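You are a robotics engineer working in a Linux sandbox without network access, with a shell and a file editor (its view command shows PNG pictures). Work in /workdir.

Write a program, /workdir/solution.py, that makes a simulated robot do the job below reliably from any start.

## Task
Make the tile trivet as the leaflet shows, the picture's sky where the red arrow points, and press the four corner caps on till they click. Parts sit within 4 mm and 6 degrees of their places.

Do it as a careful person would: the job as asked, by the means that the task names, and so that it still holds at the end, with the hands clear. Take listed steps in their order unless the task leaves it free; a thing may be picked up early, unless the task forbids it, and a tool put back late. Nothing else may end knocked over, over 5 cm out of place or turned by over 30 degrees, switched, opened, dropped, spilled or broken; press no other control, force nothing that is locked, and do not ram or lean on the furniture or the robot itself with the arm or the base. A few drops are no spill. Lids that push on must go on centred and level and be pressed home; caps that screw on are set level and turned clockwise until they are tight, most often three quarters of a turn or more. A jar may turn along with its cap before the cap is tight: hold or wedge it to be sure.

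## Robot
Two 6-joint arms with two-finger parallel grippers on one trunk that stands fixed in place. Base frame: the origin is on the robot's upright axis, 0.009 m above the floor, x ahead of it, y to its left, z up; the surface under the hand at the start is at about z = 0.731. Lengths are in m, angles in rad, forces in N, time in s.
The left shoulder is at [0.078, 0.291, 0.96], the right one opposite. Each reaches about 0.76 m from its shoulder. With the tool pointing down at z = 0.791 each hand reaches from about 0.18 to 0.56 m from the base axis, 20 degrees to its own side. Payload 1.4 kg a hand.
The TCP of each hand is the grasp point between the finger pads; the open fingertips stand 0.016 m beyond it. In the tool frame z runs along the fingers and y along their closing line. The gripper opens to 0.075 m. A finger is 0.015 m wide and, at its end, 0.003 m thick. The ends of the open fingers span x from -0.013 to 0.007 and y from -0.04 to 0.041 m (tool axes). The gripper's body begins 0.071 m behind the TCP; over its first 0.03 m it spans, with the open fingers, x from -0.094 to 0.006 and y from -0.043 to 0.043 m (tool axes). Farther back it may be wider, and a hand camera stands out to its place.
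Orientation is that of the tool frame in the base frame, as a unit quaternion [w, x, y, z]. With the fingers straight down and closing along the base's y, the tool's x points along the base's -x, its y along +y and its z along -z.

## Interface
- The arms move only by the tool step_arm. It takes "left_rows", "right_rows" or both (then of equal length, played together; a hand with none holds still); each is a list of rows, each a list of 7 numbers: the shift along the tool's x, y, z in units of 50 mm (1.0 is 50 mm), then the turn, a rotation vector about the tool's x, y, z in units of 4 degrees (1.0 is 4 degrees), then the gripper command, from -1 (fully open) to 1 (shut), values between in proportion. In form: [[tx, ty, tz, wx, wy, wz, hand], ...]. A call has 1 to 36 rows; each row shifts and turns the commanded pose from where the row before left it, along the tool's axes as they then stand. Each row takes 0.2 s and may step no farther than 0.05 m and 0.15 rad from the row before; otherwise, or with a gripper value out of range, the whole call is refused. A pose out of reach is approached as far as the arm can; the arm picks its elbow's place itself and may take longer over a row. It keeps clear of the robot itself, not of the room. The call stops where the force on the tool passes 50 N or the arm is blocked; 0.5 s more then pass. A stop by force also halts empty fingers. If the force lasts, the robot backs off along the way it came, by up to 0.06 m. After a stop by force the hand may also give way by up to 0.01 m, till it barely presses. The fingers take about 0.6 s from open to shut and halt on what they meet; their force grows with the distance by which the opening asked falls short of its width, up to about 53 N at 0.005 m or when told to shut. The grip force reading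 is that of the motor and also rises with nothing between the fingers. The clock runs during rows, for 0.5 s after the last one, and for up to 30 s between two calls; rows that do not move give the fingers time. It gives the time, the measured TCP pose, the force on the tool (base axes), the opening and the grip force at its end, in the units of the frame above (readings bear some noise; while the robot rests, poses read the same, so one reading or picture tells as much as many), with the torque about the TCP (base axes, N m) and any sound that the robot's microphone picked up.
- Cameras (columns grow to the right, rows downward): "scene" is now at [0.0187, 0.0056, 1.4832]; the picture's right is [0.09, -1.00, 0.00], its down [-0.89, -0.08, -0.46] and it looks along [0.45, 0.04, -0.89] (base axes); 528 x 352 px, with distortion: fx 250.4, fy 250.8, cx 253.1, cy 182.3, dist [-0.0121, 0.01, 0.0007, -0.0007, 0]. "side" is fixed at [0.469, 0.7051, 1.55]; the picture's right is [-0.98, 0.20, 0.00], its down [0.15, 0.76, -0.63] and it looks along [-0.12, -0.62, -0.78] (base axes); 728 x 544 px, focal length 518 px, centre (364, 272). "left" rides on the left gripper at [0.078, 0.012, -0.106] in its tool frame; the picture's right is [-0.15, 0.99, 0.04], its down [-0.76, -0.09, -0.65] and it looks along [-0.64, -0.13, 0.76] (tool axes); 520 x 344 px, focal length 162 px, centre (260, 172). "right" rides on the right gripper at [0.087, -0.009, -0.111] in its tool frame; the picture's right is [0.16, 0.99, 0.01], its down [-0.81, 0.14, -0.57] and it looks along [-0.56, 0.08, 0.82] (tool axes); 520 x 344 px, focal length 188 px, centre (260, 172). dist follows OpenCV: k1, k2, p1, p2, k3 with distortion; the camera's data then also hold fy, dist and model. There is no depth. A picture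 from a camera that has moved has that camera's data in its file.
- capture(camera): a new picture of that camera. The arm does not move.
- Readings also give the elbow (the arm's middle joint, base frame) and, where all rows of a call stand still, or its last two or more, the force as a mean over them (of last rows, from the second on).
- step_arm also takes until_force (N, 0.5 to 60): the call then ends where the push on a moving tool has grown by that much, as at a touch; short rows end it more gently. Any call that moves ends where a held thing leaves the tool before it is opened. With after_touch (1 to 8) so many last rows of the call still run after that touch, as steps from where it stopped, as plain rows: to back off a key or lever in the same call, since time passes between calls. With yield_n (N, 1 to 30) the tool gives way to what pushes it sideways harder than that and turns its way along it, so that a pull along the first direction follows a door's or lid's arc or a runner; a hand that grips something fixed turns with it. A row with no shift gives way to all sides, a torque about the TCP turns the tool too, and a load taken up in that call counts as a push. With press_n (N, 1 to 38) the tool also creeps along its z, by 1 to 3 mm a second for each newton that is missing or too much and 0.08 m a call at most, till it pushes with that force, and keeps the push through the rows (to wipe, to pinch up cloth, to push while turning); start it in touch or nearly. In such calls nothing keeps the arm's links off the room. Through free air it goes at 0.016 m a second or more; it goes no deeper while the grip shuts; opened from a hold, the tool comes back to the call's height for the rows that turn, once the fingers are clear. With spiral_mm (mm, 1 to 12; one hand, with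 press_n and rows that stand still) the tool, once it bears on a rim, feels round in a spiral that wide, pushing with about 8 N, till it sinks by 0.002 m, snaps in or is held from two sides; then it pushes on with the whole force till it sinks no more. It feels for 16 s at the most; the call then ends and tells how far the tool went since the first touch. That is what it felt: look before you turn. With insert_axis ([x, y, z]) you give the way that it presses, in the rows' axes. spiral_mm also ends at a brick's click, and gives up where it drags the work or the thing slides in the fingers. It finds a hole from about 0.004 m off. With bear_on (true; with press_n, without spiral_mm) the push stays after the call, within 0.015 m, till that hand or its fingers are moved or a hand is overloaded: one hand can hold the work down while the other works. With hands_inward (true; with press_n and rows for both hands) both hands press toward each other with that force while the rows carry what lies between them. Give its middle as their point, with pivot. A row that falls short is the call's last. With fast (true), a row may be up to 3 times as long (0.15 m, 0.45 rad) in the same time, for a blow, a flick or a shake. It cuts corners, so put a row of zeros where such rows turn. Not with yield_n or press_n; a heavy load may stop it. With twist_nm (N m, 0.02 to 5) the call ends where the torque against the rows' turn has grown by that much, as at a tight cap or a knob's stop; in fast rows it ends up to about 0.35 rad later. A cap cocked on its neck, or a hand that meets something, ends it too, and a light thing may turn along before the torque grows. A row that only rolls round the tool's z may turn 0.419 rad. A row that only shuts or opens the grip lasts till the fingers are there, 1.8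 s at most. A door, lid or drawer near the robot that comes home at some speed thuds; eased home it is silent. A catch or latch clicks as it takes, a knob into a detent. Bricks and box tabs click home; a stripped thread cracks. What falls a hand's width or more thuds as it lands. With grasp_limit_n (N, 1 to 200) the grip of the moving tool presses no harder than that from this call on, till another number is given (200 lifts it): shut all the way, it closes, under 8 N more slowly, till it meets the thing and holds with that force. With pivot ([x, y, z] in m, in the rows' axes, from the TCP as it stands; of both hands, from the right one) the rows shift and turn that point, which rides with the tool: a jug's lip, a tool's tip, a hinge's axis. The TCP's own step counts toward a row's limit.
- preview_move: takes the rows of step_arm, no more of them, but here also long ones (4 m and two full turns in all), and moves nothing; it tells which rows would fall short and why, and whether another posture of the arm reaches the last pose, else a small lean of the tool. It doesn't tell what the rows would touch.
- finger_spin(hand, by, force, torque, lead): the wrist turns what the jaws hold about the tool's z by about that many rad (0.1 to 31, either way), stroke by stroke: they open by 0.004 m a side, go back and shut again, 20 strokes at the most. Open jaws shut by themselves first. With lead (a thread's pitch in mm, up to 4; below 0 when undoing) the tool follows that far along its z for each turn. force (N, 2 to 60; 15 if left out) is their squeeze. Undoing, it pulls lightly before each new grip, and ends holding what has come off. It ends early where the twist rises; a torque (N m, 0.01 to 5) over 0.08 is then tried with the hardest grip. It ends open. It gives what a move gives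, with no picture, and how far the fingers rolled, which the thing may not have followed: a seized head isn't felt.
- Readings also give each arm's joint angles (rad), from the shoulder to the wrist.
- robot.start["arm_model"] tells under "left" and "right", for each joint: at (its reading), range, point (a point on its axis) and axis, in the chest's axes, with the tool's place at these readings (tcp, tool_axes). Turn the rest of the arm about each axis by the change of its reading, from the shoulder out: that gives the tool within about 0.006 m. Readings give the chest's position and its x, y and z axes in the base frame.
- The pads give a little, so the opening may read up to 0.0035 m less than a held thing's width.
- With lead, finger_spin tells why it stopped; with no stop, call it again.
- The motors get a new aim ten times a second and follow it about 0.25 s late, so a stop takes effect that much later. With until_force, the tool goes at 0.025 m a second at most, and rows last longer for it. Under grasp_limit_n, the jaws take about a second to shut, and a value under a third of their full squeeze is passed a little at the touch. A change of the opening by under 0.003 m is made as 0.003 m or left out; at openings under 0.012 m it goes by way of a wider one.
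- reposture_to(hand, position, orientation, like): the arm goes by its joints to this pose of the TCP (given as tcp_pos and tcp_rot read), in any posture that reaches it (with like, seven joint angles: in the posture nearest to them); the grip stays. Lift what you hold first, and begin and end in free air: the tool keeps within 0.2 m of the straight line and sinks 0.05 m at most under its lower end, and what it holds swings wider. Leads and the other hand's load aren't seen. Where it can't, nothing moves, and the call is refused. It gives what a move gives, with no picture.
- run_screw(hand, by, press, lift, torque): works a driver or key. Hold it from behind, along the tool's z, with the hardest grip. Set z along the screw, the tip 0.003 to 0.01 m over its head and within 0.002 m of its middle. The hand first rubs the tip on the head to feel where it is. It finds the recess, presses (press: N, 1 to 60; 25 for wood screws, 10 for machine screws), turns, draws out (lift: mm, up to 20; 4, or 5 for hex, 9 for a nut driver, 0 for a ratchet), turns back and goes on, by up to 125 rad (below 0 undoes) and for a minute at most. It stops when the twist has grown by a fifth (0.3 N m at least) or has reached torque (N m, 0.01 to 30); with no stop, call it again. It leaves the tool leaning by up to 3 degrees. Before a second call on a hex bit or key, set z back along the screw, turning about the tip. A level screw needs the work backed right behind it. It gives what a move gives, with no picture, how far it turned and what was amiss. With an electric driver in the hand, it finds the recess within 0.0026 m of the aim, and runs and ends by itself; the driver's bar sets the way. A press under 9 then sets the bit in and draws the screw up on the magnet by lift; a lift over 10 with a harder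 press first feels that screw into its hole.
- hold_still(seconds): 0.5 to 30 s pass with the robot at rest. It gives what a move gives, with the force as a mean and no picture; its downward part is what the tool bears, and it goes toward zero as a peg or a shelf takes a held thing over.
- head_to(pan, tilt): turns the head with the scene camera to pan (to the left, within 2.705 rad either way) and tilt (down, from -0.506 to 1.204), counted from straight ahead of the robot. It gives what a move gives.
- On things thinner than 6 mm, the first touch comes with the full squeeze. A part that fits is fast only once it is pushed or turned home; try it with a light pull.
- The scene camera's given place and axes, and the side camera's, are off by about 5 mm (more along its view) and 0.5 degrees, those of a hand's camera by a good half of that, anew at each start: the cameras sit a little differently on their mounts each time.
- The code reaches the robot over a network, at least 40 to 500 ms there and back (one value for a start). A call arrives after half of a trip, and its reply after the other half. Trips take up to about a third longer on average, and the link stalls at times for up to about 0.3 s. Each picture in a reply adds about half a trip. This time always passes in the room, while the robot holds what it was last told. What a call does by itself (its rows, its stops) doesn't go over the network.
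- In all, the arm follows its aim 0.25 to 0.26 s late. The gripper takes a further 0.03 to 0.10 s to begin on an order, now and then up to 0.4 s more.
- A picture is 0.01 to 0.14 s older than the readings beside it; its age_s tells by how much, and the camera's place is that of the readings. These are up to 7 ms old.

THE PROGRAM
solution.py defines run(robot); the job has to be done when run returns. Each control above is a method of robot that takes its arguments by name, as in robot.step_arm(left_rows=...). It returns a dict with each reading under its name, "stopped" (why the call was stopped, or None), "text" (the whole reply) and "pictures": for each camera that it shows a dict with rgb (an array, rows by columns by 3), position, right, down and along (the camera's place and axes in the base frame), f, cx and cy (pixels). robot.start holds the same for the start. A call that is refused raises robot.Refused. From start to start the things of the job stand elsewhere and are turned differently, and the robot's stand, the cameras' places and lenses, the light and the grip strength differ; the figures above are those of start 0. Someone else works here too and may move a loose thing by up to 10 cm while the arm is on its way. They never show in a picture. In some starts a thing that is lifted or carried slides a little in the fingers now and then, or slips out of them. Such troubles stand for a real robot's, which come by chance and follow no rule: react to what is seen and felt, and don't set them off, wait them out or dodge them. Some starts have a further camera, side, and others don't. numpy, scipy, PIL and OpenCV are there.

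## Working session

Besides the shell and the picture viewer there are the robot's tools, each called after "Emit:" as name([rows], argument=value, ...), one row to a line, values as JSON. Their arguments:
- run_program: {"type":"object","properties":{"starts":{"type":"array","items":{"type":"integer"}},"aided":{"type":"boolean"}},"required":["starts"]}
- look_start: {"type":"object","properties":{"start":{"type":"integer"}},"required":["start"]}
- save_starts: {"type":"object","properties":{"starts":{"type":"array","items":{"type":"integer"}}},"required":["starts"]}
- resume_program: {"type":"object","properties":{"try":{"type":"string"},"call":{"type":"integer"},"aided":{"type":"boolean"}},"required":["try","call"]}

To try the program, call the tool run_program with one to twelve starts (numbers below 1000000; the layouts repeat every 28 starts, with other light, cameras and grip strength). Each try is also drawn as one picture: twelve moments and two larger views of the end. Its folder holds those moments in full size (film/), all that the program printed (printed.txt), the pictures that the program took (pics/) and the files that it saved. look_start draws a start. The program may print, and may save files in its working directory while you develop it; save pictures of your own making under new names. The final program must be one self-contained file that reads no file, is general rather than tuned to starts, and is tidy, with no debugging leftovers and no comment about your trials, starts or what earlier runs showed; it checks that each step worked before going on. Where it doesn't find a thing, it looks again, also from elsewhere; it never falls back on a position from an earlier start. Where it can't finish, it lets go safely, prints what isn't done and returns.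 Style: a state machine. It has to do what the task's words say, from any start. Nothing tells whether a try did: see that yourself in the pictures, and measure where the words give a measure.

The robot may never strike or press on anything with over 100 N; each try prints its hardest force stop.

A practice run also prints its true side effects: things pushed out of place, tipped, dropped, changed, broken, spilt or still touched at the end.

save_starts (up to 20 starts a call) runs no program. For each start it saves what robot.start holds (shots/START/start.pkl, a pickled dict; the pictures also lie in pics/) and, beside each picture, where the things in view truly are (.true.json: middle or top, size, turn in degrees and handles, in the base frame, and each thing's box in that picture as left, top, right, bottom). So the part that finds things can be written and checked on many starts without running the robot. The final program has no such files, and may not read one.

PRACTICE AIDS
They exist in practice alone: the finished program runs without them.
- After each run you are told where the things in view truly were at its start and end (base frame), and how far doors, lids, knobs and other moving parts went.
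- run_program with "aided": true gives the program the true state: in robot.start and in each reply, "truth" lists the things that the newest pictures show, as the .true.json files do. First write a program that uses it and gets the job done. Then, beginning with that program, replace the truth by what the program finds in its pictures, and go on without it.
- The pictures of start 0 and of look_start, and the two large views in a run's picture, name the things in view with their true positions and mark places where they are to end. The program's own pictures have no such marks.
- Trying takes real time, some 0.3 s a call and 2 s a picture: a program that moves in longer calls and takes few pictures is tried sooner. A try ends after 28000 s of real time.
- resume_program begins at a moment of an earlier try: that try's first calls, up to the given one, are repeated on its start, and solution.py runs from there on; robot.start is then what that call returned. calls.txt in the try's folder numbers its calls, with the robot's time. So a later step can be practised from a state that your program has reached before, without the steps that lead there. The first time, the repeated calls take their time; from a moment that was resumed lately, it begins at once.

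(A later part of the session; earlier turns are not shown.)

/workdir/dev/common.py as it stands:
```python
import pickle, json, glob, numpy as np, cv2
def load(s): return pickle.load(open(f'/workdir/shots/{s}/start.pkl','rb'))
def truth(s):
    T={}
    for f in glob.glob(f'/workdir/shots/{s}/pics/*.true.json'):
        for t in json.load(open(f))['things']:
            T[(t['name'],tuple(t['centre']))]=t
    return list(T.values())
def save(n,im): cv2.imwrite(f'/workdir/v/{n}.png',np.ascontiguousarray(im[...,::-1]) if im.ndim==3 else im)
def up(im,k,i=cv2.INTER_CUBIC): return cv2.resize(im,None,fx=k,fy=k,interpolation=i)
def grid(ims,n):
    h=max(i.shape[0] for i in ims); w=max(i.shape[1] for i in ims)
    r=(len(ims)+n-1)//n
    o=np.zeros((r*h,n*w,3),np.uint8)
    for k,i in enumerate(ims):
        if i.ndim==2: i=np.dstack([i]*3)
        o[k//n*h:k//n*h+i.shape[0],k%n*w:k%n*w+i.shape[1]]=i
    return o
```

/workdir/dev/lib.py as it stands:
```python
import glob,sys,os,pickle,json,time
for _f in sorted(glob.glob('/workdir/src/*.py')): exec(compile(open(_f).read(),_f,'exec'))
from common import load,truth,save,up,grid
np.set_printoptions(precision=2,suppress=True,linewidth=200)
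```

Emit:
run_program(starts=[18,3,13,5], aided=true)

```text
start 18: the program ran to its end; ended at 2353 s after 1512 calls; force stops 0; side effects: none; picture: runs/018_start18/film.png
truly, at the start (base frame, m): trivet board middle [0.508, 0.046, 0.751], turned -86.0 degrees; short rail middle [0.38, 0.313, 0.739], turned -77.0 degrees; long rail middle [0.268, 0.025, 0.739], turned -87.0 degrees; short rail middle [0.449, -0.246, 0.739], turned -72.0 degrees; long rail middle [0.32, 0.057, 0.739], turned -90.0 degrees; sun tile middle [0.501, -0.142, 0.737], turned -138.0 degrees; cloud tile middle [0.628, -0.231, 0.737], turned -178.0 degrees; balloon tile middle [0.52, -0.216, 0.737], turned 101.0 degrees; birds tile middle [0.623, -0.306, 0.737], turned 169.0 degrees; peak tile middle [0.486, -0.404, 0.737], turned -103.0 degrees; ridge tile middle [0.677, 0.421, 0.737], turned 82.0 degrees; basket tile middle [0.332, 0.486, 0.737], turned 168.0 degrees; house tile middle [0.578, 0.237, 0.737], turned 159.0 degrees; swan tile middle [0.573, 0.352, 0.737], turned -140.0 degrees; boat tile middle [0.452, 0.282, 0.737], turned 10.0 degrees; fir tile middle [0.622, -0.135, 0.737], turned -171.0 degrees
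truly, at the end (base frame, m): trivet board middle [0.446, 0.043, 0.751], turned -113.0 degrees; short rail middle [0.492, 0.149, 0.754], turned -23.0 degrees; long rail middle [0.53, 0.008, 0.754], turned -113.0 degrees; short rail middle [0.402, -0.065, 0.754], turned -23.0 degrees; long rail middle [0.364, 0.078, 0.754], turned -113.0 degrees; sun tile middle [0.526, 0.095, 0.752], turned -113.0 degrees; cloud tile middle [0.506, 0.048, 0.752], turned -113.0 degrees; balloon tile middle [0.486, 0.0, 0.752], turned -113.0 degrees; birds tile middle [0.465, -0.051, 0.752], turned -113.0 degrees; peak tile middle [0.479, 0.115, 0.752], turned -113.0 degrees; ridge tile middle [0.459, 0.068, 0.752], turned -113.0 degrees; basket tile middle [0.439, 0.02, 0.752], turned -113.0 degrees; house tile middle [0.417, -0.031, 0.752], turned -113.0 degrees; swan tile middle [0.431, 0.135, 0.752], turned -113.0 degrees; boat tile middle [0.41, 0.088, 0.752], turned -113.0 degrees; fir tile middle [0.391, 0.04, 0.752], turned -113.0 degrees
Setback: the cap does not click
Setback: the cap is not where it was seen
Setback: the cap is not where it was seen
Setback: no cap in sight
Setback: the cap is not where it was seen
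Setback: the cap is not where it was seen
Setback: the cap is not where it was seen
Setback: no cap in sight
Setback: cannot get at the cap
Setback: no cap in sight
Setback: the cap is not where it was seen
Setback: the cap is not where it was seen
Setback: the cap is not where it was seen
Not done: cap

start 3: the program ran to its end; ended at 3061 s after 1954 calls; force stops 0; side effects: none; picture: runs/018_start3/film.png
truly, at the start (base frame, m): trivet board middle [0.524, 0.058, 0.748], turned -51.0 degrees; short rail middle [0.361, -0.172, 0.738], turned 125.0 degrees; long rail middle [0.281, 0.202, 0.738], turned 123.0 degrees; short rail middle [0.617, -0.265, 0.738], turned -45.0 degrees; long rail middle [0.357, -0.074, 0.738], turned -52.0 degrees; sun tile middle [0.226, 0.138, 0.736], turned -135.0 degrees; cloud tile middle [0.546, -0.354, 0.736], turned 158.0 degrees; balloon tile middle [0.738, -0.308, 0.736], turned 141.0 degrees; birds tile middle [0.628, -0.407, 0.736], turned -78.0 degrees; peak tile middle [0.369, 0.208, 0.736], turned -154.0 degrees; ridge tile middle [0.651, -0.217, 0.736], turned 91.0 degrees; basket tile middle [0.326, 0.372, 0.736], turned -104.0 degrees; house tile middle [0.405, 0.416, 0.736], turned -3.0 degrees; swan tile middle [0.488, 0.343, 0.736], turned 74.0 degrees; boat tile middle [0.775, -0.205, 0.736], turned -67.0 degrees; fir tile middle [0.315, 0.295, 0.736], turned -115.0 degrees
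truly, at the end (base frame, m): trivet board middle [0.408, 0.119, 0.748], turned -64.0 degrees; short rail middle [0.363, 0.211, 0.751], turned -154.0 degrees; long rail middle [0.337, 0.084, 0.751], turned 116.0 degrees; short rail middle [0.453, 0.028, 0.751], turned 26.0 degrees; long rail middle [0.48, 0.154, 0.751], turned -64.0 degrees; sun tile middle [0.419, 0.203, 0.749], turned -64.0 degrees; cloud tile middle [0.439, 0.162, 0.749], turned -64.0 degrees; balloon tile middle [0.459, 0.121, 0.749], turned -64.0 degrees; birds tile middle [0.481, 0.077, 0.749], turned -64.0 degrees; peak tile middle [0.378, 0.183, 0.749], turned -64.0 degrees; ridge tile middle [0.398, 0.142, 0.749], turned -64.0 degrees; basket tile middle [0.419, 0.101, 0.749], turned -64.0 degrees; house tile middle [0.44, 0.057, 0.749], turned -64.0 degrees; swan tile middle [0.337, 0.163, 0.749], turned -64.0 degrees; boat tile middle [0.358, 0.122, 0.749], turned -64.0 degrees; fir tile middle [0.378, 0.081, 0.749], turned -64.0 degrees
Setback: the hand does not get over the short rail
Setback: the hand does not get over the short rail
Setback: the cap does not click
Setback: the cap is not where it was seen
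Setback: the cap does not click
Setback: the cap does not go onto its peg
Setback: the cap does not go onto its peg
Setback: the cap does not click
Setback: the cap is not where it was seen
Setback: the cap is not where it was seen
Setback: the cap is not where it was seen
Setback: the cap is not where it was seen
Setback: the cap is not where it was seen
Setback: the cap is not where it was seen
Setback: the cap is not where it was seen
Setback: the cap is not where it was seen
Not done: cap, cap

start 13: the program ran to its end; ended at 3417 s after 2285 calls; force stops 0; side effects: none; picture: runs/018_start13/film.png
truly, at the start (base frame, m): trivet board middle [0.517, -0.186, 0.765], turned -103.0 degrees; short rail middle [0.427, 0.1, 0.754], turned -89.0 degrees; long rail middle [0.336, -0.096, 0.754], turned -97.0 degrees; short rail middle [0.287, -0.446, 0.754], turned 54.0 degrees; long rail middle [0.384, -0.158, 0.754], turned -95.0 degrees; sun tile middle [0.655, 0.169, 0.752], turned 55.0 degrees; cloud tile middle [0.486, -0.613, 0.752], turned -130.0 degrees; balloon tile middle [0.407, -0.377, 0.752], turned 156.0 degrees; birds tile middle [0.65, 0.059, 0.752], turned 60.0 degrees; peak tile middle [0.558, 0.024, 0.752], turned -58.0 degrees; ridge tile middle [0.762, 0.052, 0.752], turned -112.0 degrees; basket tile middle [0.539, -0.494, 0.752], turned 60.0 degrees; house tile middle [0.411, -0.502, 0.752], turned -143.0 degrees; swan tile middle [0.455, 0.238, 0.752], turned 67.0 degrees; boat tile middle [0.778, 0.164, 0.752], turned -68.0 degrees; fir tile middle [0.559, -0.398, 0.752], turned 22.0 degrees
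truly, at the end (base frame, m): trivet board middle [0.468, -0.188, 0.765], turned -78.0 degrees; short rail middle [0.49, -0.291, 0.768], turned -168.0 degrees; long rail middle [0.547, -0.172, 0.768], turned 102.0 degrees; short rail middle [0.446, -0.085, 0.768], turned 12.0 degrees; long rail middle [0.388, -0.204, 0.768], turned 102.0 degrees; sun tile middle [0.5, -0.108, 0.766], turned -78.0 degrees; cloud tile middle [0.51, -0.154, 0.766], turned -78.0 degrees; balloon tile middle [0.519, -0.2, 0.766], turned -78.0 degrees; birds tile middle [0.529, -0.248, 0.766], turned -78.0 degrees; peak tile middle [0.454, -0.117, 0.766], turned -78.0 degrees; ridge tile middle [0.464, -0.163, 0.766], turned -78.0 degrees; basket tile middle [0.473, -0.209, 0.766], turned -78.0 degrees; house tile middle [0.484, -0.258, 0.766], turned -78.0 degrees; swan tile middle [0.408, -0.127, 0.766], turned -78.0 degrees; boat tile middle [0.418, -0.173, 0.766], turned -78.0 degrees; fir tile middle [0.428, -0.219, 0.766], turned -78.0 degrees
Setback: stopped in row 7 (right hand): the held thing left the tool; the commanded pose is now the measured one
Setback: the tile 1 of row 1 is not where it was seen
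Setback: stopped in row 5 (right hand): the held thing left the tool; the commanded pose is now the measured one
Setback: stopped in row 7 (right hand): the held thing left the tool; the commanded pose is now the measured one
Setback: stopped in row 3 (right hand): the held thing left the tool; the commanded pose is now the measured one
Setback: the row's last tile does not go in
Setback: the cap is not where it was seen
Setback: the cap is not where it was seen
Setback: the cap is not where it was seen
Setback: the cap is not where it was seen
Setback: the cap is not where it was seen
Setback: the cap is not where it was seen
Setback: the cap is not where it was seen
Setback: the cap is not where it was seen
Setback: the cap is not where it was seen
Setback: the cap is not where it was seen
Setback: the cap is not where it was seen
Setback: the cap is not where it was seen
Not done: cap

start 5: the program ran to its end; ended at 2432 s after 1417 calls; force stops 1, the hardest at 53 N; side effects: none; picture: runs/018_start5/film.png
truly, at the start (base frame, m): trivet board middle [0.494, -0.057, 0.757], turned 100.0 degrees; short rail middle [0.381, 0.179, 0.745], turned -92.0 degrees; long rail middle [0.237, -0.131, 0.745], turned -81.0 degrees; short rail middle [0.52, -0.551, 0.745], turned 32.0 degrees; long rail middle [0.308, -0.154, 0.745], turned -74.0 degrees; sun tile middle [0.243, 0.265, 0.743], turned 37.0 degrees; cloud tile middle [0.525, -0.423, 0.743], turned -107.0 degrees; balloon tile middle [0.509, -0.331, 0.743], turned 121.0 degrees; birds tile middle [0.629, 0.4, 0.743], turned -162.0 degrees; peak tile middle [0.433, 0.353, 0.743], turned -72.0 degrees; ridge tile middle [0.488, -0.257, 0.743], turned 7.0 degrees; basket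 tile middle [0.524, 0.319, 0.743], turned 114.0 degrees; house tile middle [0.4, -0.397, 0.743], turned -57.0 degrees; swan tile middle [0.629, -0.386, 0.743], turned -147.0 degrees; boat tile middle [0.572, 0.239, 0.743], turned -139.0 degrees; fir tile middle [0.592, -0.301, 0.743], turned -90.0 degrees
truly, at the end (base frame, m): trivet board middle [0.423, -0.087, 0.757], turned 128.0 degrees; short rail middle [0.352, 0.004, 0.76], turned 38.0 degrees; long rail middle [0.494, -0.033, 0.76], turned 128.0 degrees; short rail middle [0.494, -0.179, 0.76], turned -142.0 degrees; long rail middle [0.352, -0.143, 0.76], turned -52.0 degrees; sun tile middle [0.429, -0.183, 0.758], turned 128.0 degrees; cloud tile middle [0.397, -0.142, 0.758], turned 128.0 degrees; balloon tile middle [0.366, -0.101, 0.758], turned 128.0 degrees; birds tile middle [0.332, -0.057, 0.758], turned 127.0 degrees; peak tile middle [0.47, -0.151, 0.758], turned 128.0 degrees; ridge tile middle [0.438, -0.11, 0.758], turned 128.0 degrees; basket tile middle [0.407, -0.069, 0.758], turned 128.0 degrees; house tile middle [0.373, -0.026, 0.758], turned 127.0 degrees; swan tile middle [0.511, -0.119, 0.758], turned 128.0 degrees; boat tile middle [0.479, -0.079, 0.758], turned 128.0 degrees; fir tile middle [0.448, -0.038, 0.758], turned 128.0 degrees
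Setback: the cap does not come to rest over its place
Setback: the cap does not click
Setback: the cap does not click
Not done: the tile 1 of row 3 is out of its place
```

```bash
cd /workdir; for s in 18 3 13 5; do echo == $s; ./lg 018_start$s/ 0 9999 'STATE (build cap|move_over cap|draw_in cap|look|fin)|STATE move.* cap|PRINT Set|!!' | head -70 | cut -c1-150; done 2>&1 | head -190
```

```text
== 18
awk: fatal: cannot open file `/workdir/runs/018_start18/*/log.txt' for reading: No such file or directory
== 3
awk: fatal: cannot open file `/workdir/runs/018_start3/*/log.txt' for reading: No such file or directory
== 13
awk: fatal: cannot open file `/workdir/runs/018_start13/*/log.txt' for reading: No such file or directory
== 5
awk: fatal: cannot open file `/workdir/runs/018_start5/*/log.txt' for reading: No such file or directory
```

View /workdir/runs/018_start18/film.png

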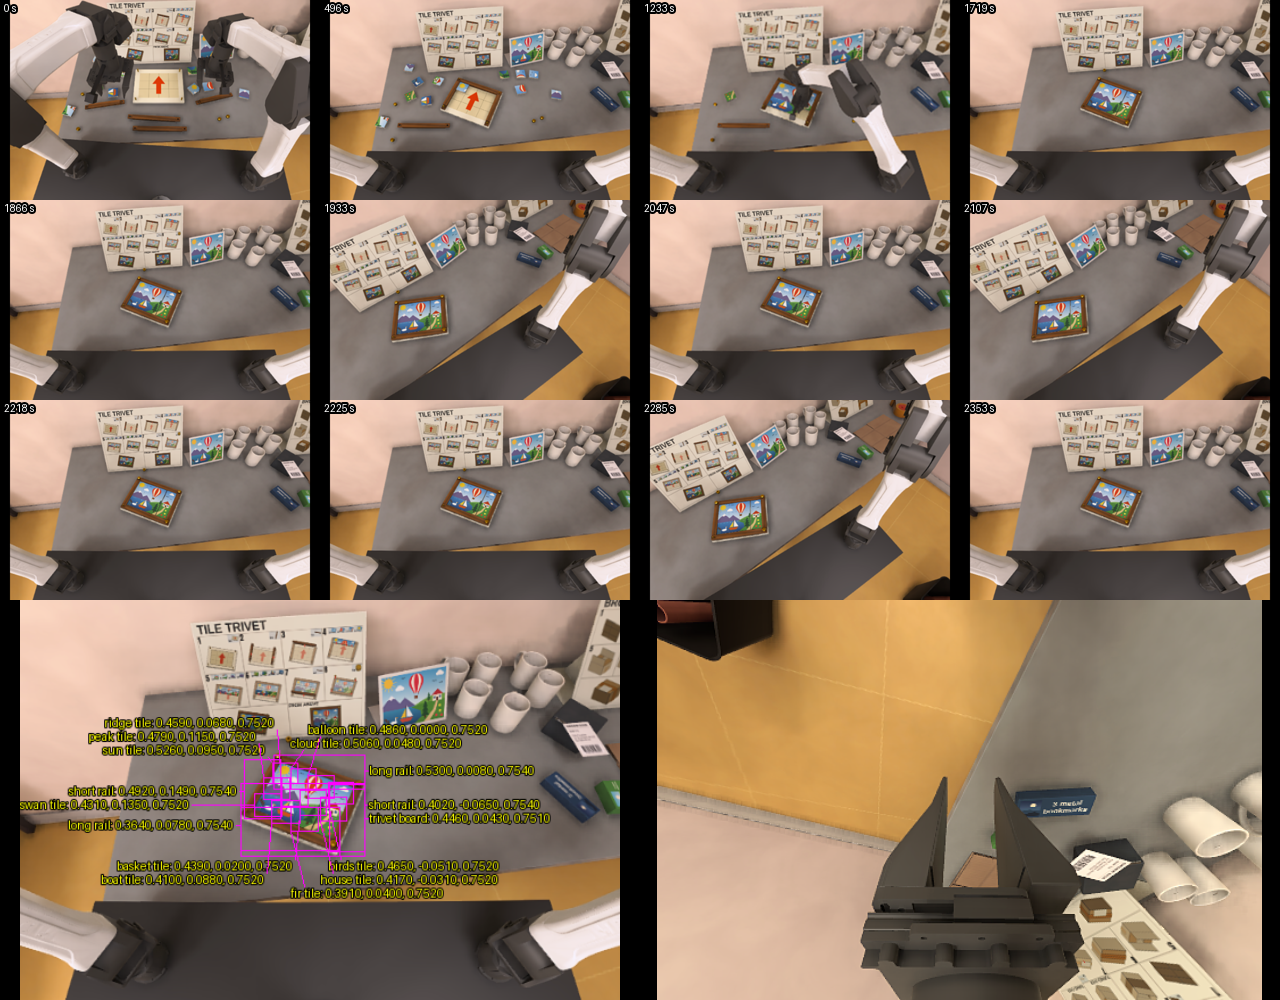

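```bash
cd /workdir && sed -i 's#/workdir/runs/\$1\*/log.txt#/workdir/runs/$1/log.txt#' lg; for s in 18 3 13 5; do echo == $s; ./lg 018_start$s 0 9999 'STATE (fin)|STATE move.* cap|PRINT Set|!!' | head -40 | cut -c1-130; done 2>&1 | head -190
```

```text
== 18
912 STATE move 0.78 left cap [230 414] 0 -> [558.7 118.5] -12 tilt 10.0
988 PRINT Setback: the cap does not click
1001 STATE move 1.05 left cap [421 446] 0 -> [560.5 117.9] -53 tilt 10.0
1025 !! None ['heard: snap']
1032 STATE move 0.0 right cap [342 -302] 0 -> [473.2 -96.2] -113 tilt -0.0
1050 !! None ['heard: snap']
1057 STATE move 0.0 right cap [326 -258] 0 -> [307.9 -27.1] -113 tilt -0.0
1078 !! None ['heard: snap']
1085 STATE move_over cap t=1697 real=1643
1085 STATE move 6.0 left cap [646 97] 0 -> [560 180] -90 tilt -38.0
1090 PRINT Setback: the cap is not where it was seen
1102 STATE move_over cap t=1725 real=1663
1102 STATE move 6.01 left cap [646 90] 0 -> [560 180] -90 tilt -38.0
1111 PRINT Setback: the cap is not where it was seen
1151 PRINT Setback: no cap in sight
1187 STATE move 0.49 left cap [210 -135] 0 -> [394.6 187.3] -13 tilt 10.0
1190 PRINT Setback: the cap is not where it was seen
1228 STATE move 0.0 left cap [165 494] 0 -> [396.9 186.3] -93 tilt -0.0
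1231 PRINT Setback: the cap is not where it was seen
1269 STATE move 0.49 left cap [210 -186] 0 -> [394.8 187.6] -13 tilt 10.0
1274 PRINT Setback: the cap is not where it was seen
1312 PRINT Setback: no cap in sight
1348 PRINT Setback: cannot get at the cap
1384 PRINT Setback: no cap in sight
1420 STATE move 0.49 left cap [207 -105] 0 -> [395.5 187.3] -13 tilt 10.0
1423 PRINT Setback: the cap is not where it was seen
1461 STATE move 0.49 left cap [213 -211] 0 -> [395.4 187.3] -13 tilt 10.0
1464 PRINT Setback: the cap is not where it was seen
1502 STATE move_over cap t=2326 real=2063
1502 STATE move 9.21 right cap [473.8 -100.4] 0 -> [360 -120] 0 tilt -30.0
1507 PRINT Setback: the cap is not where it was seen
== 3
191 PRINT Setback: the hand does not get over the short rail
201 PRINT Setback: the hand does not get over the short rail
1073 STATE move 0.0 left cap [370 283] 0 -> [424.8 247.3] -64 tilt -0.0
1096 !! None ['heard: snap']
1103 STATE move 0.63 left cap [254 146] 0 -> [512.8 62.1] 156 tilt 10.0
1187 PRINT Setback: the cap does not click
1192 STATE move_over cap t=1761 real=1629
1192 STATE move 4.59 left cap [510.2 62.2] 157 -> [540 140] 0 tilt -0.0
1195 PRINT Setback: the cap is not where it was seen
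1210 STATE move 3.16 right cap [434 -198] 0 -> [513.8 60] -65 tilt -25.0
1246 !! None ['heard: snap']
1253 STATE move 3.35 left cap [589 70] 0 -> [369.7 -7] -65 tilt -25.0
1315 PRINT Setback: the cap does not click
1320 STATE move_over cap t=1978 real=1874
1320 STATE move 4.15 left cap [371.2 5.3] -63 -> [320 -40] 0 tilt -0.0
1347 STATE move 0.0 left cap [319.9 -39.9] 0 -> [370.8 -7.7] -65 tilt -0.0
1409 PRINT Setback: the cap does not go onto its peg
1428 STATE move 0.0 left cap [319 -19.5] 0 -> [370.6 -7.8] -65 tilt -0.0
1493 PRINT Setback: the cap does not go onto its peg
1513 STATE move 0.0 left cap [320.7 -19.6] 0 -> [370.4 -8] -65 tilt -0.0
1623 PRINT Setback: the cap does not click
1628 STATE move_over cap t=2526 real=2605
1628 STATE move 4.13 left cap [373.5 -4.6] -64 -> [400 -60] 90 tilt -0.0
1631 PRINT Setback: the cap is not where it was seen
1679 STATE move 2.35 left cap [210 410] 0 -> [371.4 -8.4] 156 tilt 10.0
1682 PRINT Setback: the cap is not where it was seen
1720 STATE move_over cap t=2674 real=2699
1720 STATE move 4.12 right cap [389.2 -4.8] 0 -> [400 -60] -90 tilt -0.0
1725 PRINT Setback: the cap is not where it was seen
1763 STATE move_over cap t=2745 real=2746
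1763 STATE move 4.12 right cap [389.2 -4.9] 0 -> [400 -60] -90 tilt -0.0
1768 PRINT Setback: the cap is not where it was seen
1806 STATE move_over cap t=2816 real=2795
1806 STATE move 4.12 right cap [389.1 -4.7] 0 -> [400 -60] -90 tilt -0.0
1813 PRINT Setback: the cap is not where it was seen
1851 STATE move_over cap t=2889 real=2846
1851 STATE move 4.12 right cap [389.2 -4.8] 0 -> [400 -60] -90 tilt -0.0
1862 PRINT Setback: the cap is not where it was seen
1900 STATE move_over cap t=2964 real=2898
1900 STATE move 4.12 right cap [389.3 -4.8] 0 -> [400 -60] -90 tilt -0.0
== 13
99 !! stopped in row 7 (right hand): the held thing left the tool; the commanded pose is now the measured one []
99 PRINT Setback: stopped in row 7 (right hand): the held thing left the tool; the commanded pose is now the measured one
269 PRINT Setback: the tile 1 of row 1 is not where it was seen
569 !! stopped in row 5 (right hand): the held thing left the tool; the commanded pose is now the measured one []
569 PRINT Setback: stopped in row 5 (right hand): the held thing left the tool; the commanded pose is now the measured one
623 !! stopped in row 7 (right hand): the held thing left the tool; the commanded pose is now the measured one []
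623 PRINT Setback: stopped in row 7 (right hand): the held thing left the tool; the commanded pose is now the measured one
891 !! stopped in row 3 (right hand): the held thing left the tool; the commanded pose is now the measured one []
891 PRINT Setback: stopped in row 3 (right hand): the held thing left the tool; the commanded pose is now the measured one
1100 PRINT Setback: the row's last tile does not go in
1219 STATE move 0.0 right cap [346 -306] 0 -> [528.1 -72.3] 41 tilt -0.0
1242 !! None ['heard: snap']
1250 STATE move 0.0 right cap [394 -454] 0 -> [566.6 -276.8] -79 tilt -0.0
1270 !! None ['heard: snap']
1277 STATE move_over cap t=1775 real=1661
1277 STATE move 4.15 left cap [506 98] 0 -> [440 60] 90 tilt -0.0
1296 STATE move 0.0 right cap [439.3 60.2] 90 -> [407.9 -306.5] 41 tilt -0.0
1329 !! None ['heard: snap']
1335 STATE move 3.95 right cap [662 -22] 0 -> [605.6 -42.5] 0 tilt -0.0
1351 STATE move 3.95 right cap [662 -22] 0 -> [605.6 -42.5] 0 tilt -0.0
1374 STATE move 4.05 right cap [667 -18] 0 -> [587 -18] 0 tilt -0.0
1390 STATE move 4.05 right cap [674 -18] 0 -> [598.8 -45.4] 0 tilt -0.0
1407 STATE move 4.23 right cap [681 -14] 0 -> [605.8 -41.4] 0 tilt -0.0
1422 STATE move 4.25 right cap [686 -14] 0 -> [586 -14] 0 tilt -0.0
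1441 STATE move 4.64 right cap [690 -10] 0 -> [596 -44.2] 0 tilt -0.0
1461 STATE move 4.25 right cap [686 -13] 0 -> [586 -13] 0 tilt -0.0
1483 STATE move 4.25 right cap [682 -10] 0 -> [582 -10] 0 tilt -0.0
1505 STATE move 4.39 right cap [687 -9] 0 -> [593 -43.2] 0 tilt -0.0
1526 STATE move 5.17 right cap [694 -6] 0 -> [617.4 -70.3] 0 tilt -0.0
1544 STATE move 5.61 right cap [699 -2] 0 -> [619 -2] 0 tilt -0.0
1559 STATE move 5.61 right cap [706 -2] 0 -> [644.7 -53.4] 0 tilt -0.0
1579 STATE move 5.69 right cap [707 2] 0 -> [631.8 -25.4] 0 tilt -0.0
1595 STATE move 6.72 left cap [714 6] 0 -> [637.4 70.3] 0 tilt -0.0
1612 STATE move 6.72 left cap [714 6] 0 -> [637.4 70.3] 0 tilt -0.0
1626 STATE move 6.72 left cap [714 6] 0 -> [637.4 70.3] 0 tilt -0.0
1641 STATE move 6.72 left cap [714 6] 0 -> [637.4 70.3] 0 tilt -0.0
1655 STATE move 6.72 left cap [714 6] 0 -> [637.4 70.3] 0 tilt -0.0
1676 STATE move 6.72 left cap [714 6] 0 -> [637.4 70.3] 0 tilt -0.0
1690 STATE move 6.72 left cap [714 6] 0 -> [637.4 70.3] 0 tilt -0.0
1710 STATE move 6.72 left cap [714 6] 0 -> [637.4 70.3] 0 tilt -0.0
== 5
89 STATE move 4.35 right cap [350 -130] 0 -> [380 -300] -90 tilt -0.0
993 STATE move 0.0 right cap [380.5 -300.2] -90 -> [418 -234.1] 128 tilt -0.0
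1014 !! None ['heard: snap']
1021 STATE move 0.0 right cap [290 -310] 0 -> [277.2 -51.4] 128 tilt -0.0
1045 !! None ['heard: snap']
1052 STATE move 0.0 right cap [422 -338] 0 -> [419 58.1] 128 tilt -0.0
1098 PRINT Setback: the cap does not come to rest over its place
1119 STATE move 0.0 left cap [340.9 81.9] 0 -> [418.9 58.1] 128 tilt -0.0
1183 PRINT Setback: the cap does not click
1188 STATE move_over cap t=1985 real=1870
1188 STATE move 4.13 left cap [411 50.5] 128 -> [380 100] 0 tilt -0.0
1217 STATE move 0.0 left cap [381.7 96.6] 0 -> [419.9 57.3] 127 tilt -0.0
1282 !! stopped in row 10 (left hand): the force on the tool passed its limit at 53 N (the readings are from after the stop); the 
1289 PRINT Setback: the cap does not click
1294 STATE move_over cap t=2195 real=2164
1294 STATE move 4.14 left cap [405.9 40.2] 127 -> [380 100] -90 tilt -0.0
1325 STATE move 0.0 left cap [380.9 99.9] -90 -> [419.8 57.1] 127 tilt -0.0
1350 !! None ['heard: snap']
1357 STATE move_over cap t=2317 real=2286
1357 STATE move 4.66 left cap [430 189] 0 -> [380 120] 180 tilt -0.0
1377 STATE move 0.49 right cap [382.4 117.6] -180 -> [560 -126.2] 147 tilt 10.0
1401 !! None ['heard: snap']
1406 STATE finish t=2410 real=2382
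```

```bash
cd /workdir && ./lg 018_start18 912 990 | cut -c1-120 | head -190
```

```text
912 fit board [0.3 1.1 0 0 0 -0.2] 0.69
912 STATE plan cap t=1378 real=1235
912 STATE build cap t=1378 real=1238
912 STATE move 0.78 left cap [230 414] 0 -> [558.7 118.5] -12 tilt 10.0
912 pick
912 travel left [229.7 415.5 800.3] [0.9 0.3 2.4 0.6 -0.2 0.9]
914 go [0.4 2.6 -0.6] left [-0.2 0.7 0.9] [0.3 -0.1 0]
915 search cap [0 1.5 0] 0.83
915 fit cap [0.3 0.3 0 0 0 0] 0.88
916 go [0.2 2.5 -26.6] left [-0.5 -2.4 -1.4] [-0.1 0 0.4]
917 search cap [1.5 -1.5 0] 0.84
917 fit cap [0.1 0 0 0 0 0] 0.82
918 go [0.2 -2.9 -1.4] left [0.2 1.2 0.7] [0 0 -0.2]
919 search cap [0 -1.5 0] 0.83
919 fit cap [0.1 0.3 0 0 0 0] 0.84
920 go [0.3 0.9 -16.8] left [-0.6 -0.2 -1.4] [-0.2 0.1 -0.4]
921 go [-0.6 -0.2 -1.4] left [-0.1 -0.5 0.2] [0 0 0.2]
922 grip 0.0 16.0 [0.1 0.3 -0.2]
923 go [0 0 20] left [-0.4 -0.1 0.9] [-0.1 -0.1 0.1]
924 fit cap [0.3 0.6 0 0 0 0] 0.61
924 travel left [559.3 119.6 821.3] [-0.2 1.2 0.7 1.2 -0.2 1.8]
926 go [1.7 -0.3 2.3] left [-0.4 0.2 0.6] [-0.1 0 0]
926 press_cap
926 thread
926 align
927 fit cap [0.2 -0.3 0 0 0 0] 0.48
927 fit board [0.3 0.2 1.2 -0.1 0.1 0] 0.86
927 offset [-4.9 -1.4 21.8 -4.9 -1.4 21.8]
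927 offset [-4.9 -1.4 21.8 -4.9 -1.4 21.8]
928 go [5.1 0.3 -21.8] left [0.3 1.2 -3.7] [-0.3 -0.1 -0.1]
928 offset [0 -1.2 3.6 0 -1.2 3.7]
929 go [0.3 1.2 -3.7] left [-0.3 -0.8 1] [0.1 0 0]
930 fit cap [-0.1 0 0 0 0 0] 0.68
930 fit board [1 -0.1 0.8 -0.1 -0.1 -0.3] 0.92
930 offset [-0.2 -1.3 -0.4 -0.2 -1.4 -0.4]
930 offset [-0.2 -1.3 -0.4 -0.2 -1.4 -0.4]
931 go [0.4 1.3 0.4] left [-0.2 -0.8 1.3] [0 -0.1 0.3]
931 offset [0 0.8 -1.3 0 0.9 -1.3]
932 go [-0.2 -0.8 1.3] left [0 -1 0.2] [0.2 0 0]
933 fit cap [-0.1 0.7 0 0 0 0] 0.83
933 fit board [-0.2 0.3 1 -0.1 0 0] 0.9
933 offset [-1 -0.4 -0.4 -1 -0.4 -0.4]
934 nudge [0 0 -15] -> [1.5 -0.8 -4.3] [0.7 0.3 -0.1] [1.2 1 3.8]
934 offset [0.9 -1 7.9 0.9 -1 8.1]
935 stir 4.0 [0.7 -0.6 0.3]
935 offset [1.7 -1.4 8.2 1.7 -1.4 8.4]
936 stir 7.0 [1.3 -2.3 0.2]
936 offset [3.6 -3.6 8.4 3.6 -3.6 8.7]
937 stir 10.0 [-1 0.2 0.1]
937 offset [2.5 -3.6 8.6 2.5 -3.7 8.8]
938 stir 13.0 [1.8 -4.8 -6.3]
938 offset [5.5 -8 2.2 5.5 -8.1 2.6]
939 press 12 [-1.2 -2.6 -5.2] [-0.3 1.1 0.1] [-3.9 1.3 7.7] 16.0 False
940 press 22 [-0.3 -2.9 -3.1] [-0.6 2.4 0.2] [-6.8 3 16.4] 16.0 False
941 press 30 [3 -0.7 -2.2] [-0.8 2.9 -0.1] [-7.6 5.2 24.1] 16.0 False
942 press 38 [3.2 1 -6] [-1.2 3 -0.5] [-9.4 8.2 32.9] 16.0 False
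943 press 38 [2.2 1.5 -2.4] [-0.6 1.3 0] [-10.6 9.3 36] 16.0 False
944 press 1 [-4.5 -8.6 9.7] [2.8 -2.5 0.4] [-3.6 4.3 18.2] 16.0 False
944 let_go
945 grip 22.0 22.4 [2.7 0.2 -1]
946 go [0 0 25] left [0.6 0.9 23.4] [-0.4 2.3 0]
947 go [0.6 0.9 23.4] left [0.8 1.2 21.2] [-0.3 2.2 -0.1]
948 go [0.8 1.2 21.2] left [2 -1.1 19.8] [0.7 3 0.2]
949 go [2 -1.1 19.8] left [6.4 -3.5 15] [1.4 2 0.7]
950 go [6.4 -3.5 15] left [-2.9 -1.1 -5.2] [-0.4 0 -0.1]
950 fingers_to
950 travel left [563.7 117.8 821.9] [-0.5 1.1 0.8 1.2 0.1 -1.8]
953 go [1.9 2.6 2.9] left [0.3 -0.2 -0.4] [0.2 0.1 -0.4]
954 fit board [0.1 -0.5 1 -0.2 -0.4 -0.2] 0.68
954 search board [0 -2 0] 0.52
954 fit board [0.7 -0.4 -0.3 -0.3 -0.5 -0.4] 0.73
955 go [-3.4 -1.3 -10.2] left [1.2 -1.6 1.2] [-0.3 -0.1 0.3]
956 go [1.2 -1.6 -12.8] left [-2.1 0.7 -4.6] [0.3 -0.2 0.2]
957 go [-2.1 0.7 -4.6] left [1.7 -1 5.6] [-0.4 0.1 -0.1]
958 go [1.7 -1 5.6] left [-2.1 2 -4.2] [0.7 0.1 -0.2]
959 go [-2.1 2 -4.2] left [0.7 0.1 -0.3] [-0.3 0.2 -0.3]
960 press 12 [1.1 1.4 -10.3] [0.3 1.2 -0.5] [-3.5 -0.5 9.1] 0.0 False
961 press 22 [0.3 -0.9 -3.1] [1.1 2.4 -0.3] [-9.2 0.1 17.7] 0.0 False
962 press 30 [0.4 -0.8 -2.4] [1.3 2.3 -0.1] [-14.6 0.6 27.2] 0.0 False
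963 press 38 [1.1 0.4 -6.8] [2.3 3.9 -0.2] [-15.5 -0.1 33.8] 0.0 False
964 press 38 [2.5 0.7 -0.9] [1.1 2.6 -0.3] [-17 -0.5 36.9] 0.0 False
965 press 1 [-4 -1.8 9.7] [-4.4 -6.9 1.6] [-8.1 -2.6 20.3] 0.0 False
966 go [0 0 25] left [0.2 -0.8 22.6] [1.2 1.9 -0.1]
967 go [0.2 -0.8 22.6] left [-0.2 -0.8 20.8] [0.5 2 -0.3]
968 go [-0.2 -0.8 20.8] left [-1.9 -0.7 19] [0.9 1.7 0.2]
969 go [-1.9 -0.7 19] left [-1.9 -7.6 4.7] [-0.6 -0.3 0.7]
970 go [-1.9 -7.6 4.7] left [-2.9 -0.1 -3.8] [0.2 -0.1 0.3]
970 fingers_to
970 travel left [559.7 116.4 821.9] [-0.5 1.1 0.8 1.1 0.1 -1.8]
972 go [1.2 -2.2 6.4] left [0.4 -0.8 -0.8] [-0.1 0.2 -0.1]
973 fit board [-0.6 -0.4 1.1 -0.1 -0.2 -0.4] 0.72
973 search board [-2 2 0] 0.53
973 fit board [-0.1 0.6 1.1 -0.1 -0.2 0.1] 0.72
974 go [3.1 -0.9 -8.3] left [-0.1 1 -2.6] [0.8 -0.2 -0.1]
975 go [-0.1 1 -2.6] left [0 0.7 1.6] [-0.2 0.1 0.1]
976 go [0 0.7 -12.4] left [0.1 -0.2 1.6] [-0.5 0.2 0.2]
977 go [0.1 -0.2 1.6] left [-0.5 -0.7 0.9] [-0.2 -0.1 -0.3]
978 press 12 [6.5 -2 -18.2] [-1.4 0.8 -0.6] [-1 0.7 4.6] 0.0 False
979 press 22 [1.3 0.2 -3.4] [1.1 2.9 -0.2] [-6.7 -0.5 16.3] 0.0 False
980 press 30 [0.7 -1.6 -2.9] [1.4 2.7 -0.1] [-12.9 0.3 26.3] 0.0 False
981 press 38 [3.1 1.4 -6.5] [1.9 3.9 -0.2] [-13 -0.8 32.7] 0.0 False
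982 press 38 [3.3 0.9 -0.8] [1 3 -0.3] [-15.7 0.5 35.9] 0.0 False
983 press 1 [-5 -2.7 8.8] [-4.1 -7.4 1.5] [-9.2 -1.7 21.2] 0.0 False
984 go [0 0 25] left [-0.1 -0.7 22.7] [0.7 1.8 0]
985 go [-0.1 -0.7 22.7] left [0.3 -1.1 20.9] [0.6 1.8 0]
986 go [0.3 -1.1 20.9] left [-1 -1.9 19.2] [0.1 1.5 0.2]
987 go [-1 -1.9 19.2] left [1.6 -2.6 17.4] [-0.5 0.9 -0.2]
988 go [1.6 -2.6 17.4] left [-0.9 -2.4 -6.5] [-0.2 -0.2 0.1]
988 PRINT Setback: the cap does not click
988 STATE recover cap t=1524 real=1454
988 let_go
989 grip 6.0 6.1 [-1.4 0.8 -3.1]
990 go [0 0 25] left [0.7 0.2 1.6] [0 0.1 -0.1]
990 STATE survey cap t=1527 real=1455
990 travel left [200 560 976] [1.1 0.3 1.5 1.3 0 0]
```

```bash
cd /workdir && cat dev/replay.py dev/rv.py
```

```text
"""replay.py RUN [x0,y0,x1,y1,zoom,cols] calls...: recorded pictures with fit overlays ('-' before a call: no overlay)"""
import sys,pickle,os,glob,numpy as np,cv2
from common import save,up,grid
def stream(run,name):
    g=glob.glob(f'/workdir/runs/{run}/{name}') or glob.glob(f'/workdir/runs/{run}*/{name}'); out=[]
    if not g: return out
    f=open(g[0],'rb')
    while True:
        try: out.append(pickle.load(f))
        except Exception: return out
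def records(run): return stream(run,'rec.pkl')
def pic(r):
    for c,p in r['pictures'].items():
        if 'png' in p: p=dict(p); p['rgb']=cv2.imdecode(p['png'],1); return c,p
def dots(im,spots,crop,z,col=(0,255,0)):
    for u,v in (spots-crop[:2]+.5)*z-.5:
        if 0<=u<im.shape[1] and 0<=v<im.shape[0]: cv2.circle(im,(int(u*16),int(v*16)),16 if z>2.5 else 8,col,-1,cv2.LINE_AA,4)
def show(run,calls,crop=(0,0,528,352),z=1.4,n=2):
    R={r[0]:r for r in records(run)}; x0,y0,x1,y1=crop; F=stream(run,'fits.pkl'); ims=[]
    for c in calls:
        im=up(pic(R[abs(c)][3])[1]['rgb'][y0:y1,x0:x1],z)
        for f in F:
            if f[0]==c: dots(im,f[2][f[3]],np.array(crop),z,(0,200,255) if f[1]=='board' else (0,255,0))
        cv2.putText(im,str(abs(c)),(4,16),0,.6,(255,255,0),2); ims.append(im)
    save('a',grid(ims,n))
if __name__=='__main__':
    a=sys.argv[2:]; k={}
    if ',' in a[0]: v=eval(a.pop(0)); k=dict(crop=v[:4],z=v[4],n=v[5])
    show(sys.argv[1],[int(c) for c in a],**k)
from lib import *
from replay import records,pic,stream,dots
class _L(pickle.Unpickler):
    def persistent_load(s,i): return None if i=='robot' else globals()[i]
def ck(run,n=None):
    fs=sorted(glob.glob(f'/workdir/runs/{run}/ck/*.pkl'),key=lambda f:int(os.path.basename(f)[:-4]))
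    if n: fs=[f for f in fs if int(os.path.basename(f)[:-4])<=n][-1:] or fs
    return _L(open(fs[0],'rb')).load()
class Cam:
    def capture(s,camera): return {'pictures':{camera:s.p}}
def views(run):
    """call -> View (with .tool, .side)"""
    J=ck(run); arms={a.side:a for a in J['arms']}; out={}; cam=Cam()
    for n,name,k,r in records(run):
        if name=='step_arm':
            for s,a in arms.items():
                if s+'_rows' in k: a.note(r)
        if name=='capture':
            c,cam.p=pic(r)
            if c in arms: a=arms[c]; a.robot=cam; v=a.look(); v.tool=a.pose; v.width=a.width
            else: v=View(cam.p,camera_pose(cam.p)@J['scene_error'])
            v.side=c; v.truth=r.get('truth'); out[n]=v
    return out
def rect(v,plane,x0,x1,y0,y1,unit,k=8,tick=5):
    im=v.from_above(plane,np.arange(x0,x1,1/k)*unit,-np.arange(-y1,-y0,1/k)*unit)[0].clip(0,255).astype(np.uint8)
    for x in range(-(-x0//tick)*tick,x1,tick):
        for y in range(-(-y0//tick)*tick,y1,tick): cv2.circle(im,((x-x0)*k,(y1-y)*k),2 if x%10==0 and y%10==0 else 1,(0,255,0),-1)
        if x%10==0: cv2.putText(im,str(x),((x-x0)*k-12,12),0,.4,(255,255,0))
    return im
def over(v,items,crop=(0,0,520,344),z=2):
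    im=up(v.rgb.astype(np.uint8)[crop[1]:crop[3],crop[0]:crop[2]],z)
    for i,(sh,p) in enumerate(items):
        P=carried(p,sh.edges_from(origin(inverse(p)@v.pose))[:,:3]); dots(im,v.pixels(P)[v.shows(P)],np.array(crop),z,[(0,255,0),(0,200,255),(255,0,255)][i%3])
    return im
```

```bash
cd /workdir && python dev/replay.py 018_start18 170,90,330,230,4,3 -924 -927 -930 -933 933 -954 && ./lg 018_start3 1103 1135 'offset|nudge|stir|press |fit' | cut -c1-110
```

```text
1103 fit board [-2.8 1.7 0 0 0 -0.4] 0.7
1106 fit cap [0.1 0 0 0 0 0] 0.64
1108 fit cap [-0.2 0.2 0 0 0 0] 0.68
1113 fit cap [-0.7 -0.5 0 0 0 0] 0.59
1116 fit cap [-0.1 0 0 0 0 0] 0.65
1116 fit board [-1.2 -0.7 -0.6 0 0.1 -0.2] 0.86
1116 offset [3.8 0.8 23.9 3.8 0.7 24]
1116 offset [3.8 0.8 23.9 3.8 0.7 24]
1117 offset [-3 0.1 0.6 -3 0.1 0.5]
1119 fit cap [0 -0.1 0 0 0 0] 0.91
1119 fit board [0 -0.2 -0.5 0 0.1 0] 0.8
1119 offset [-1.4 -1.3 -0.2 -1.4 -1.4 -0.2]
1119 offset [-1.4 -1.3 -0.2 -1.4 -1.4 -0.2]
1120 offset [0.8 -1.5 -0.4 0.8 -1.5 -0.4]
1122 fit cap [-0.2 0.2 0 0 0 0] 0.85
1122 fit board [0.2 -0.5 -0.6 0.1 0.2 -0.1] 0.85
1122 offset [1.5 1.1 -1.9 1.5 1.1 -1.9]
1122 offset [1.5 1.1 -1.9 1.5 1.1 -1.9]
1123 offset [-0.4 1 1.6 -0.4 0.9 1.7]
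1125 fit cap [0 0.3 0 0 0 0] 0.4
1125 fit board [0.1 -0.6 -0.3 0 0.1 0.1] 0.83
1125 offset [1.2 2.3 -2.1 1.2 2.3 -2]
1125 offset [1.2 2.3 -2.1 1.2 2.3 -2]
1126 offset [-0.8 -0.3 3.7 -0.8 -0.4 3.6]
1128 fit cap [0.4 0.1 0 0 0 0] 0.6
1128 fit board [-0.1 -0.4 -0.7 0 0.1 0] 0.81
1128 offset [1.6 0.5 -0.1 1.6 0.5 -0.1]
1128 offset [1.6 0.5 -0.1 1.6 0.5 -0.1]
1129 offset [-0.1 -1 1 -0.1 -0.9 1]
1131 fit cap [0.3 -0.1 0 0 0 0] 0.84
1131 fit board [0 0 -0.7 0 0.1 -0.1] 0.83
1131 offset [-0.9 -1.5 -0.3 -0.9 -1.5 -0.2]
1131 offset [-0.9 -1.5 -0.3 -0.9 -1.5 -0.2]
1132 offset [-0.6 -0.8 -1 -0.6 -0.8 -1]
1134 fit cap [0.1 0.1 0 0 0 0] 0.57
1134 fit board [0.3 -0.1 -0.2 0 0.1 0] 0.82
1134 offset [1.4 2.5 -1.2 1.4 2.4 -1.2]
1134 offset [1.4 2.5 -1.2 1.4 2.4 -1.2]
1135 offset [0.8 1 -0.5 0.8 0.9 -0.5]
```

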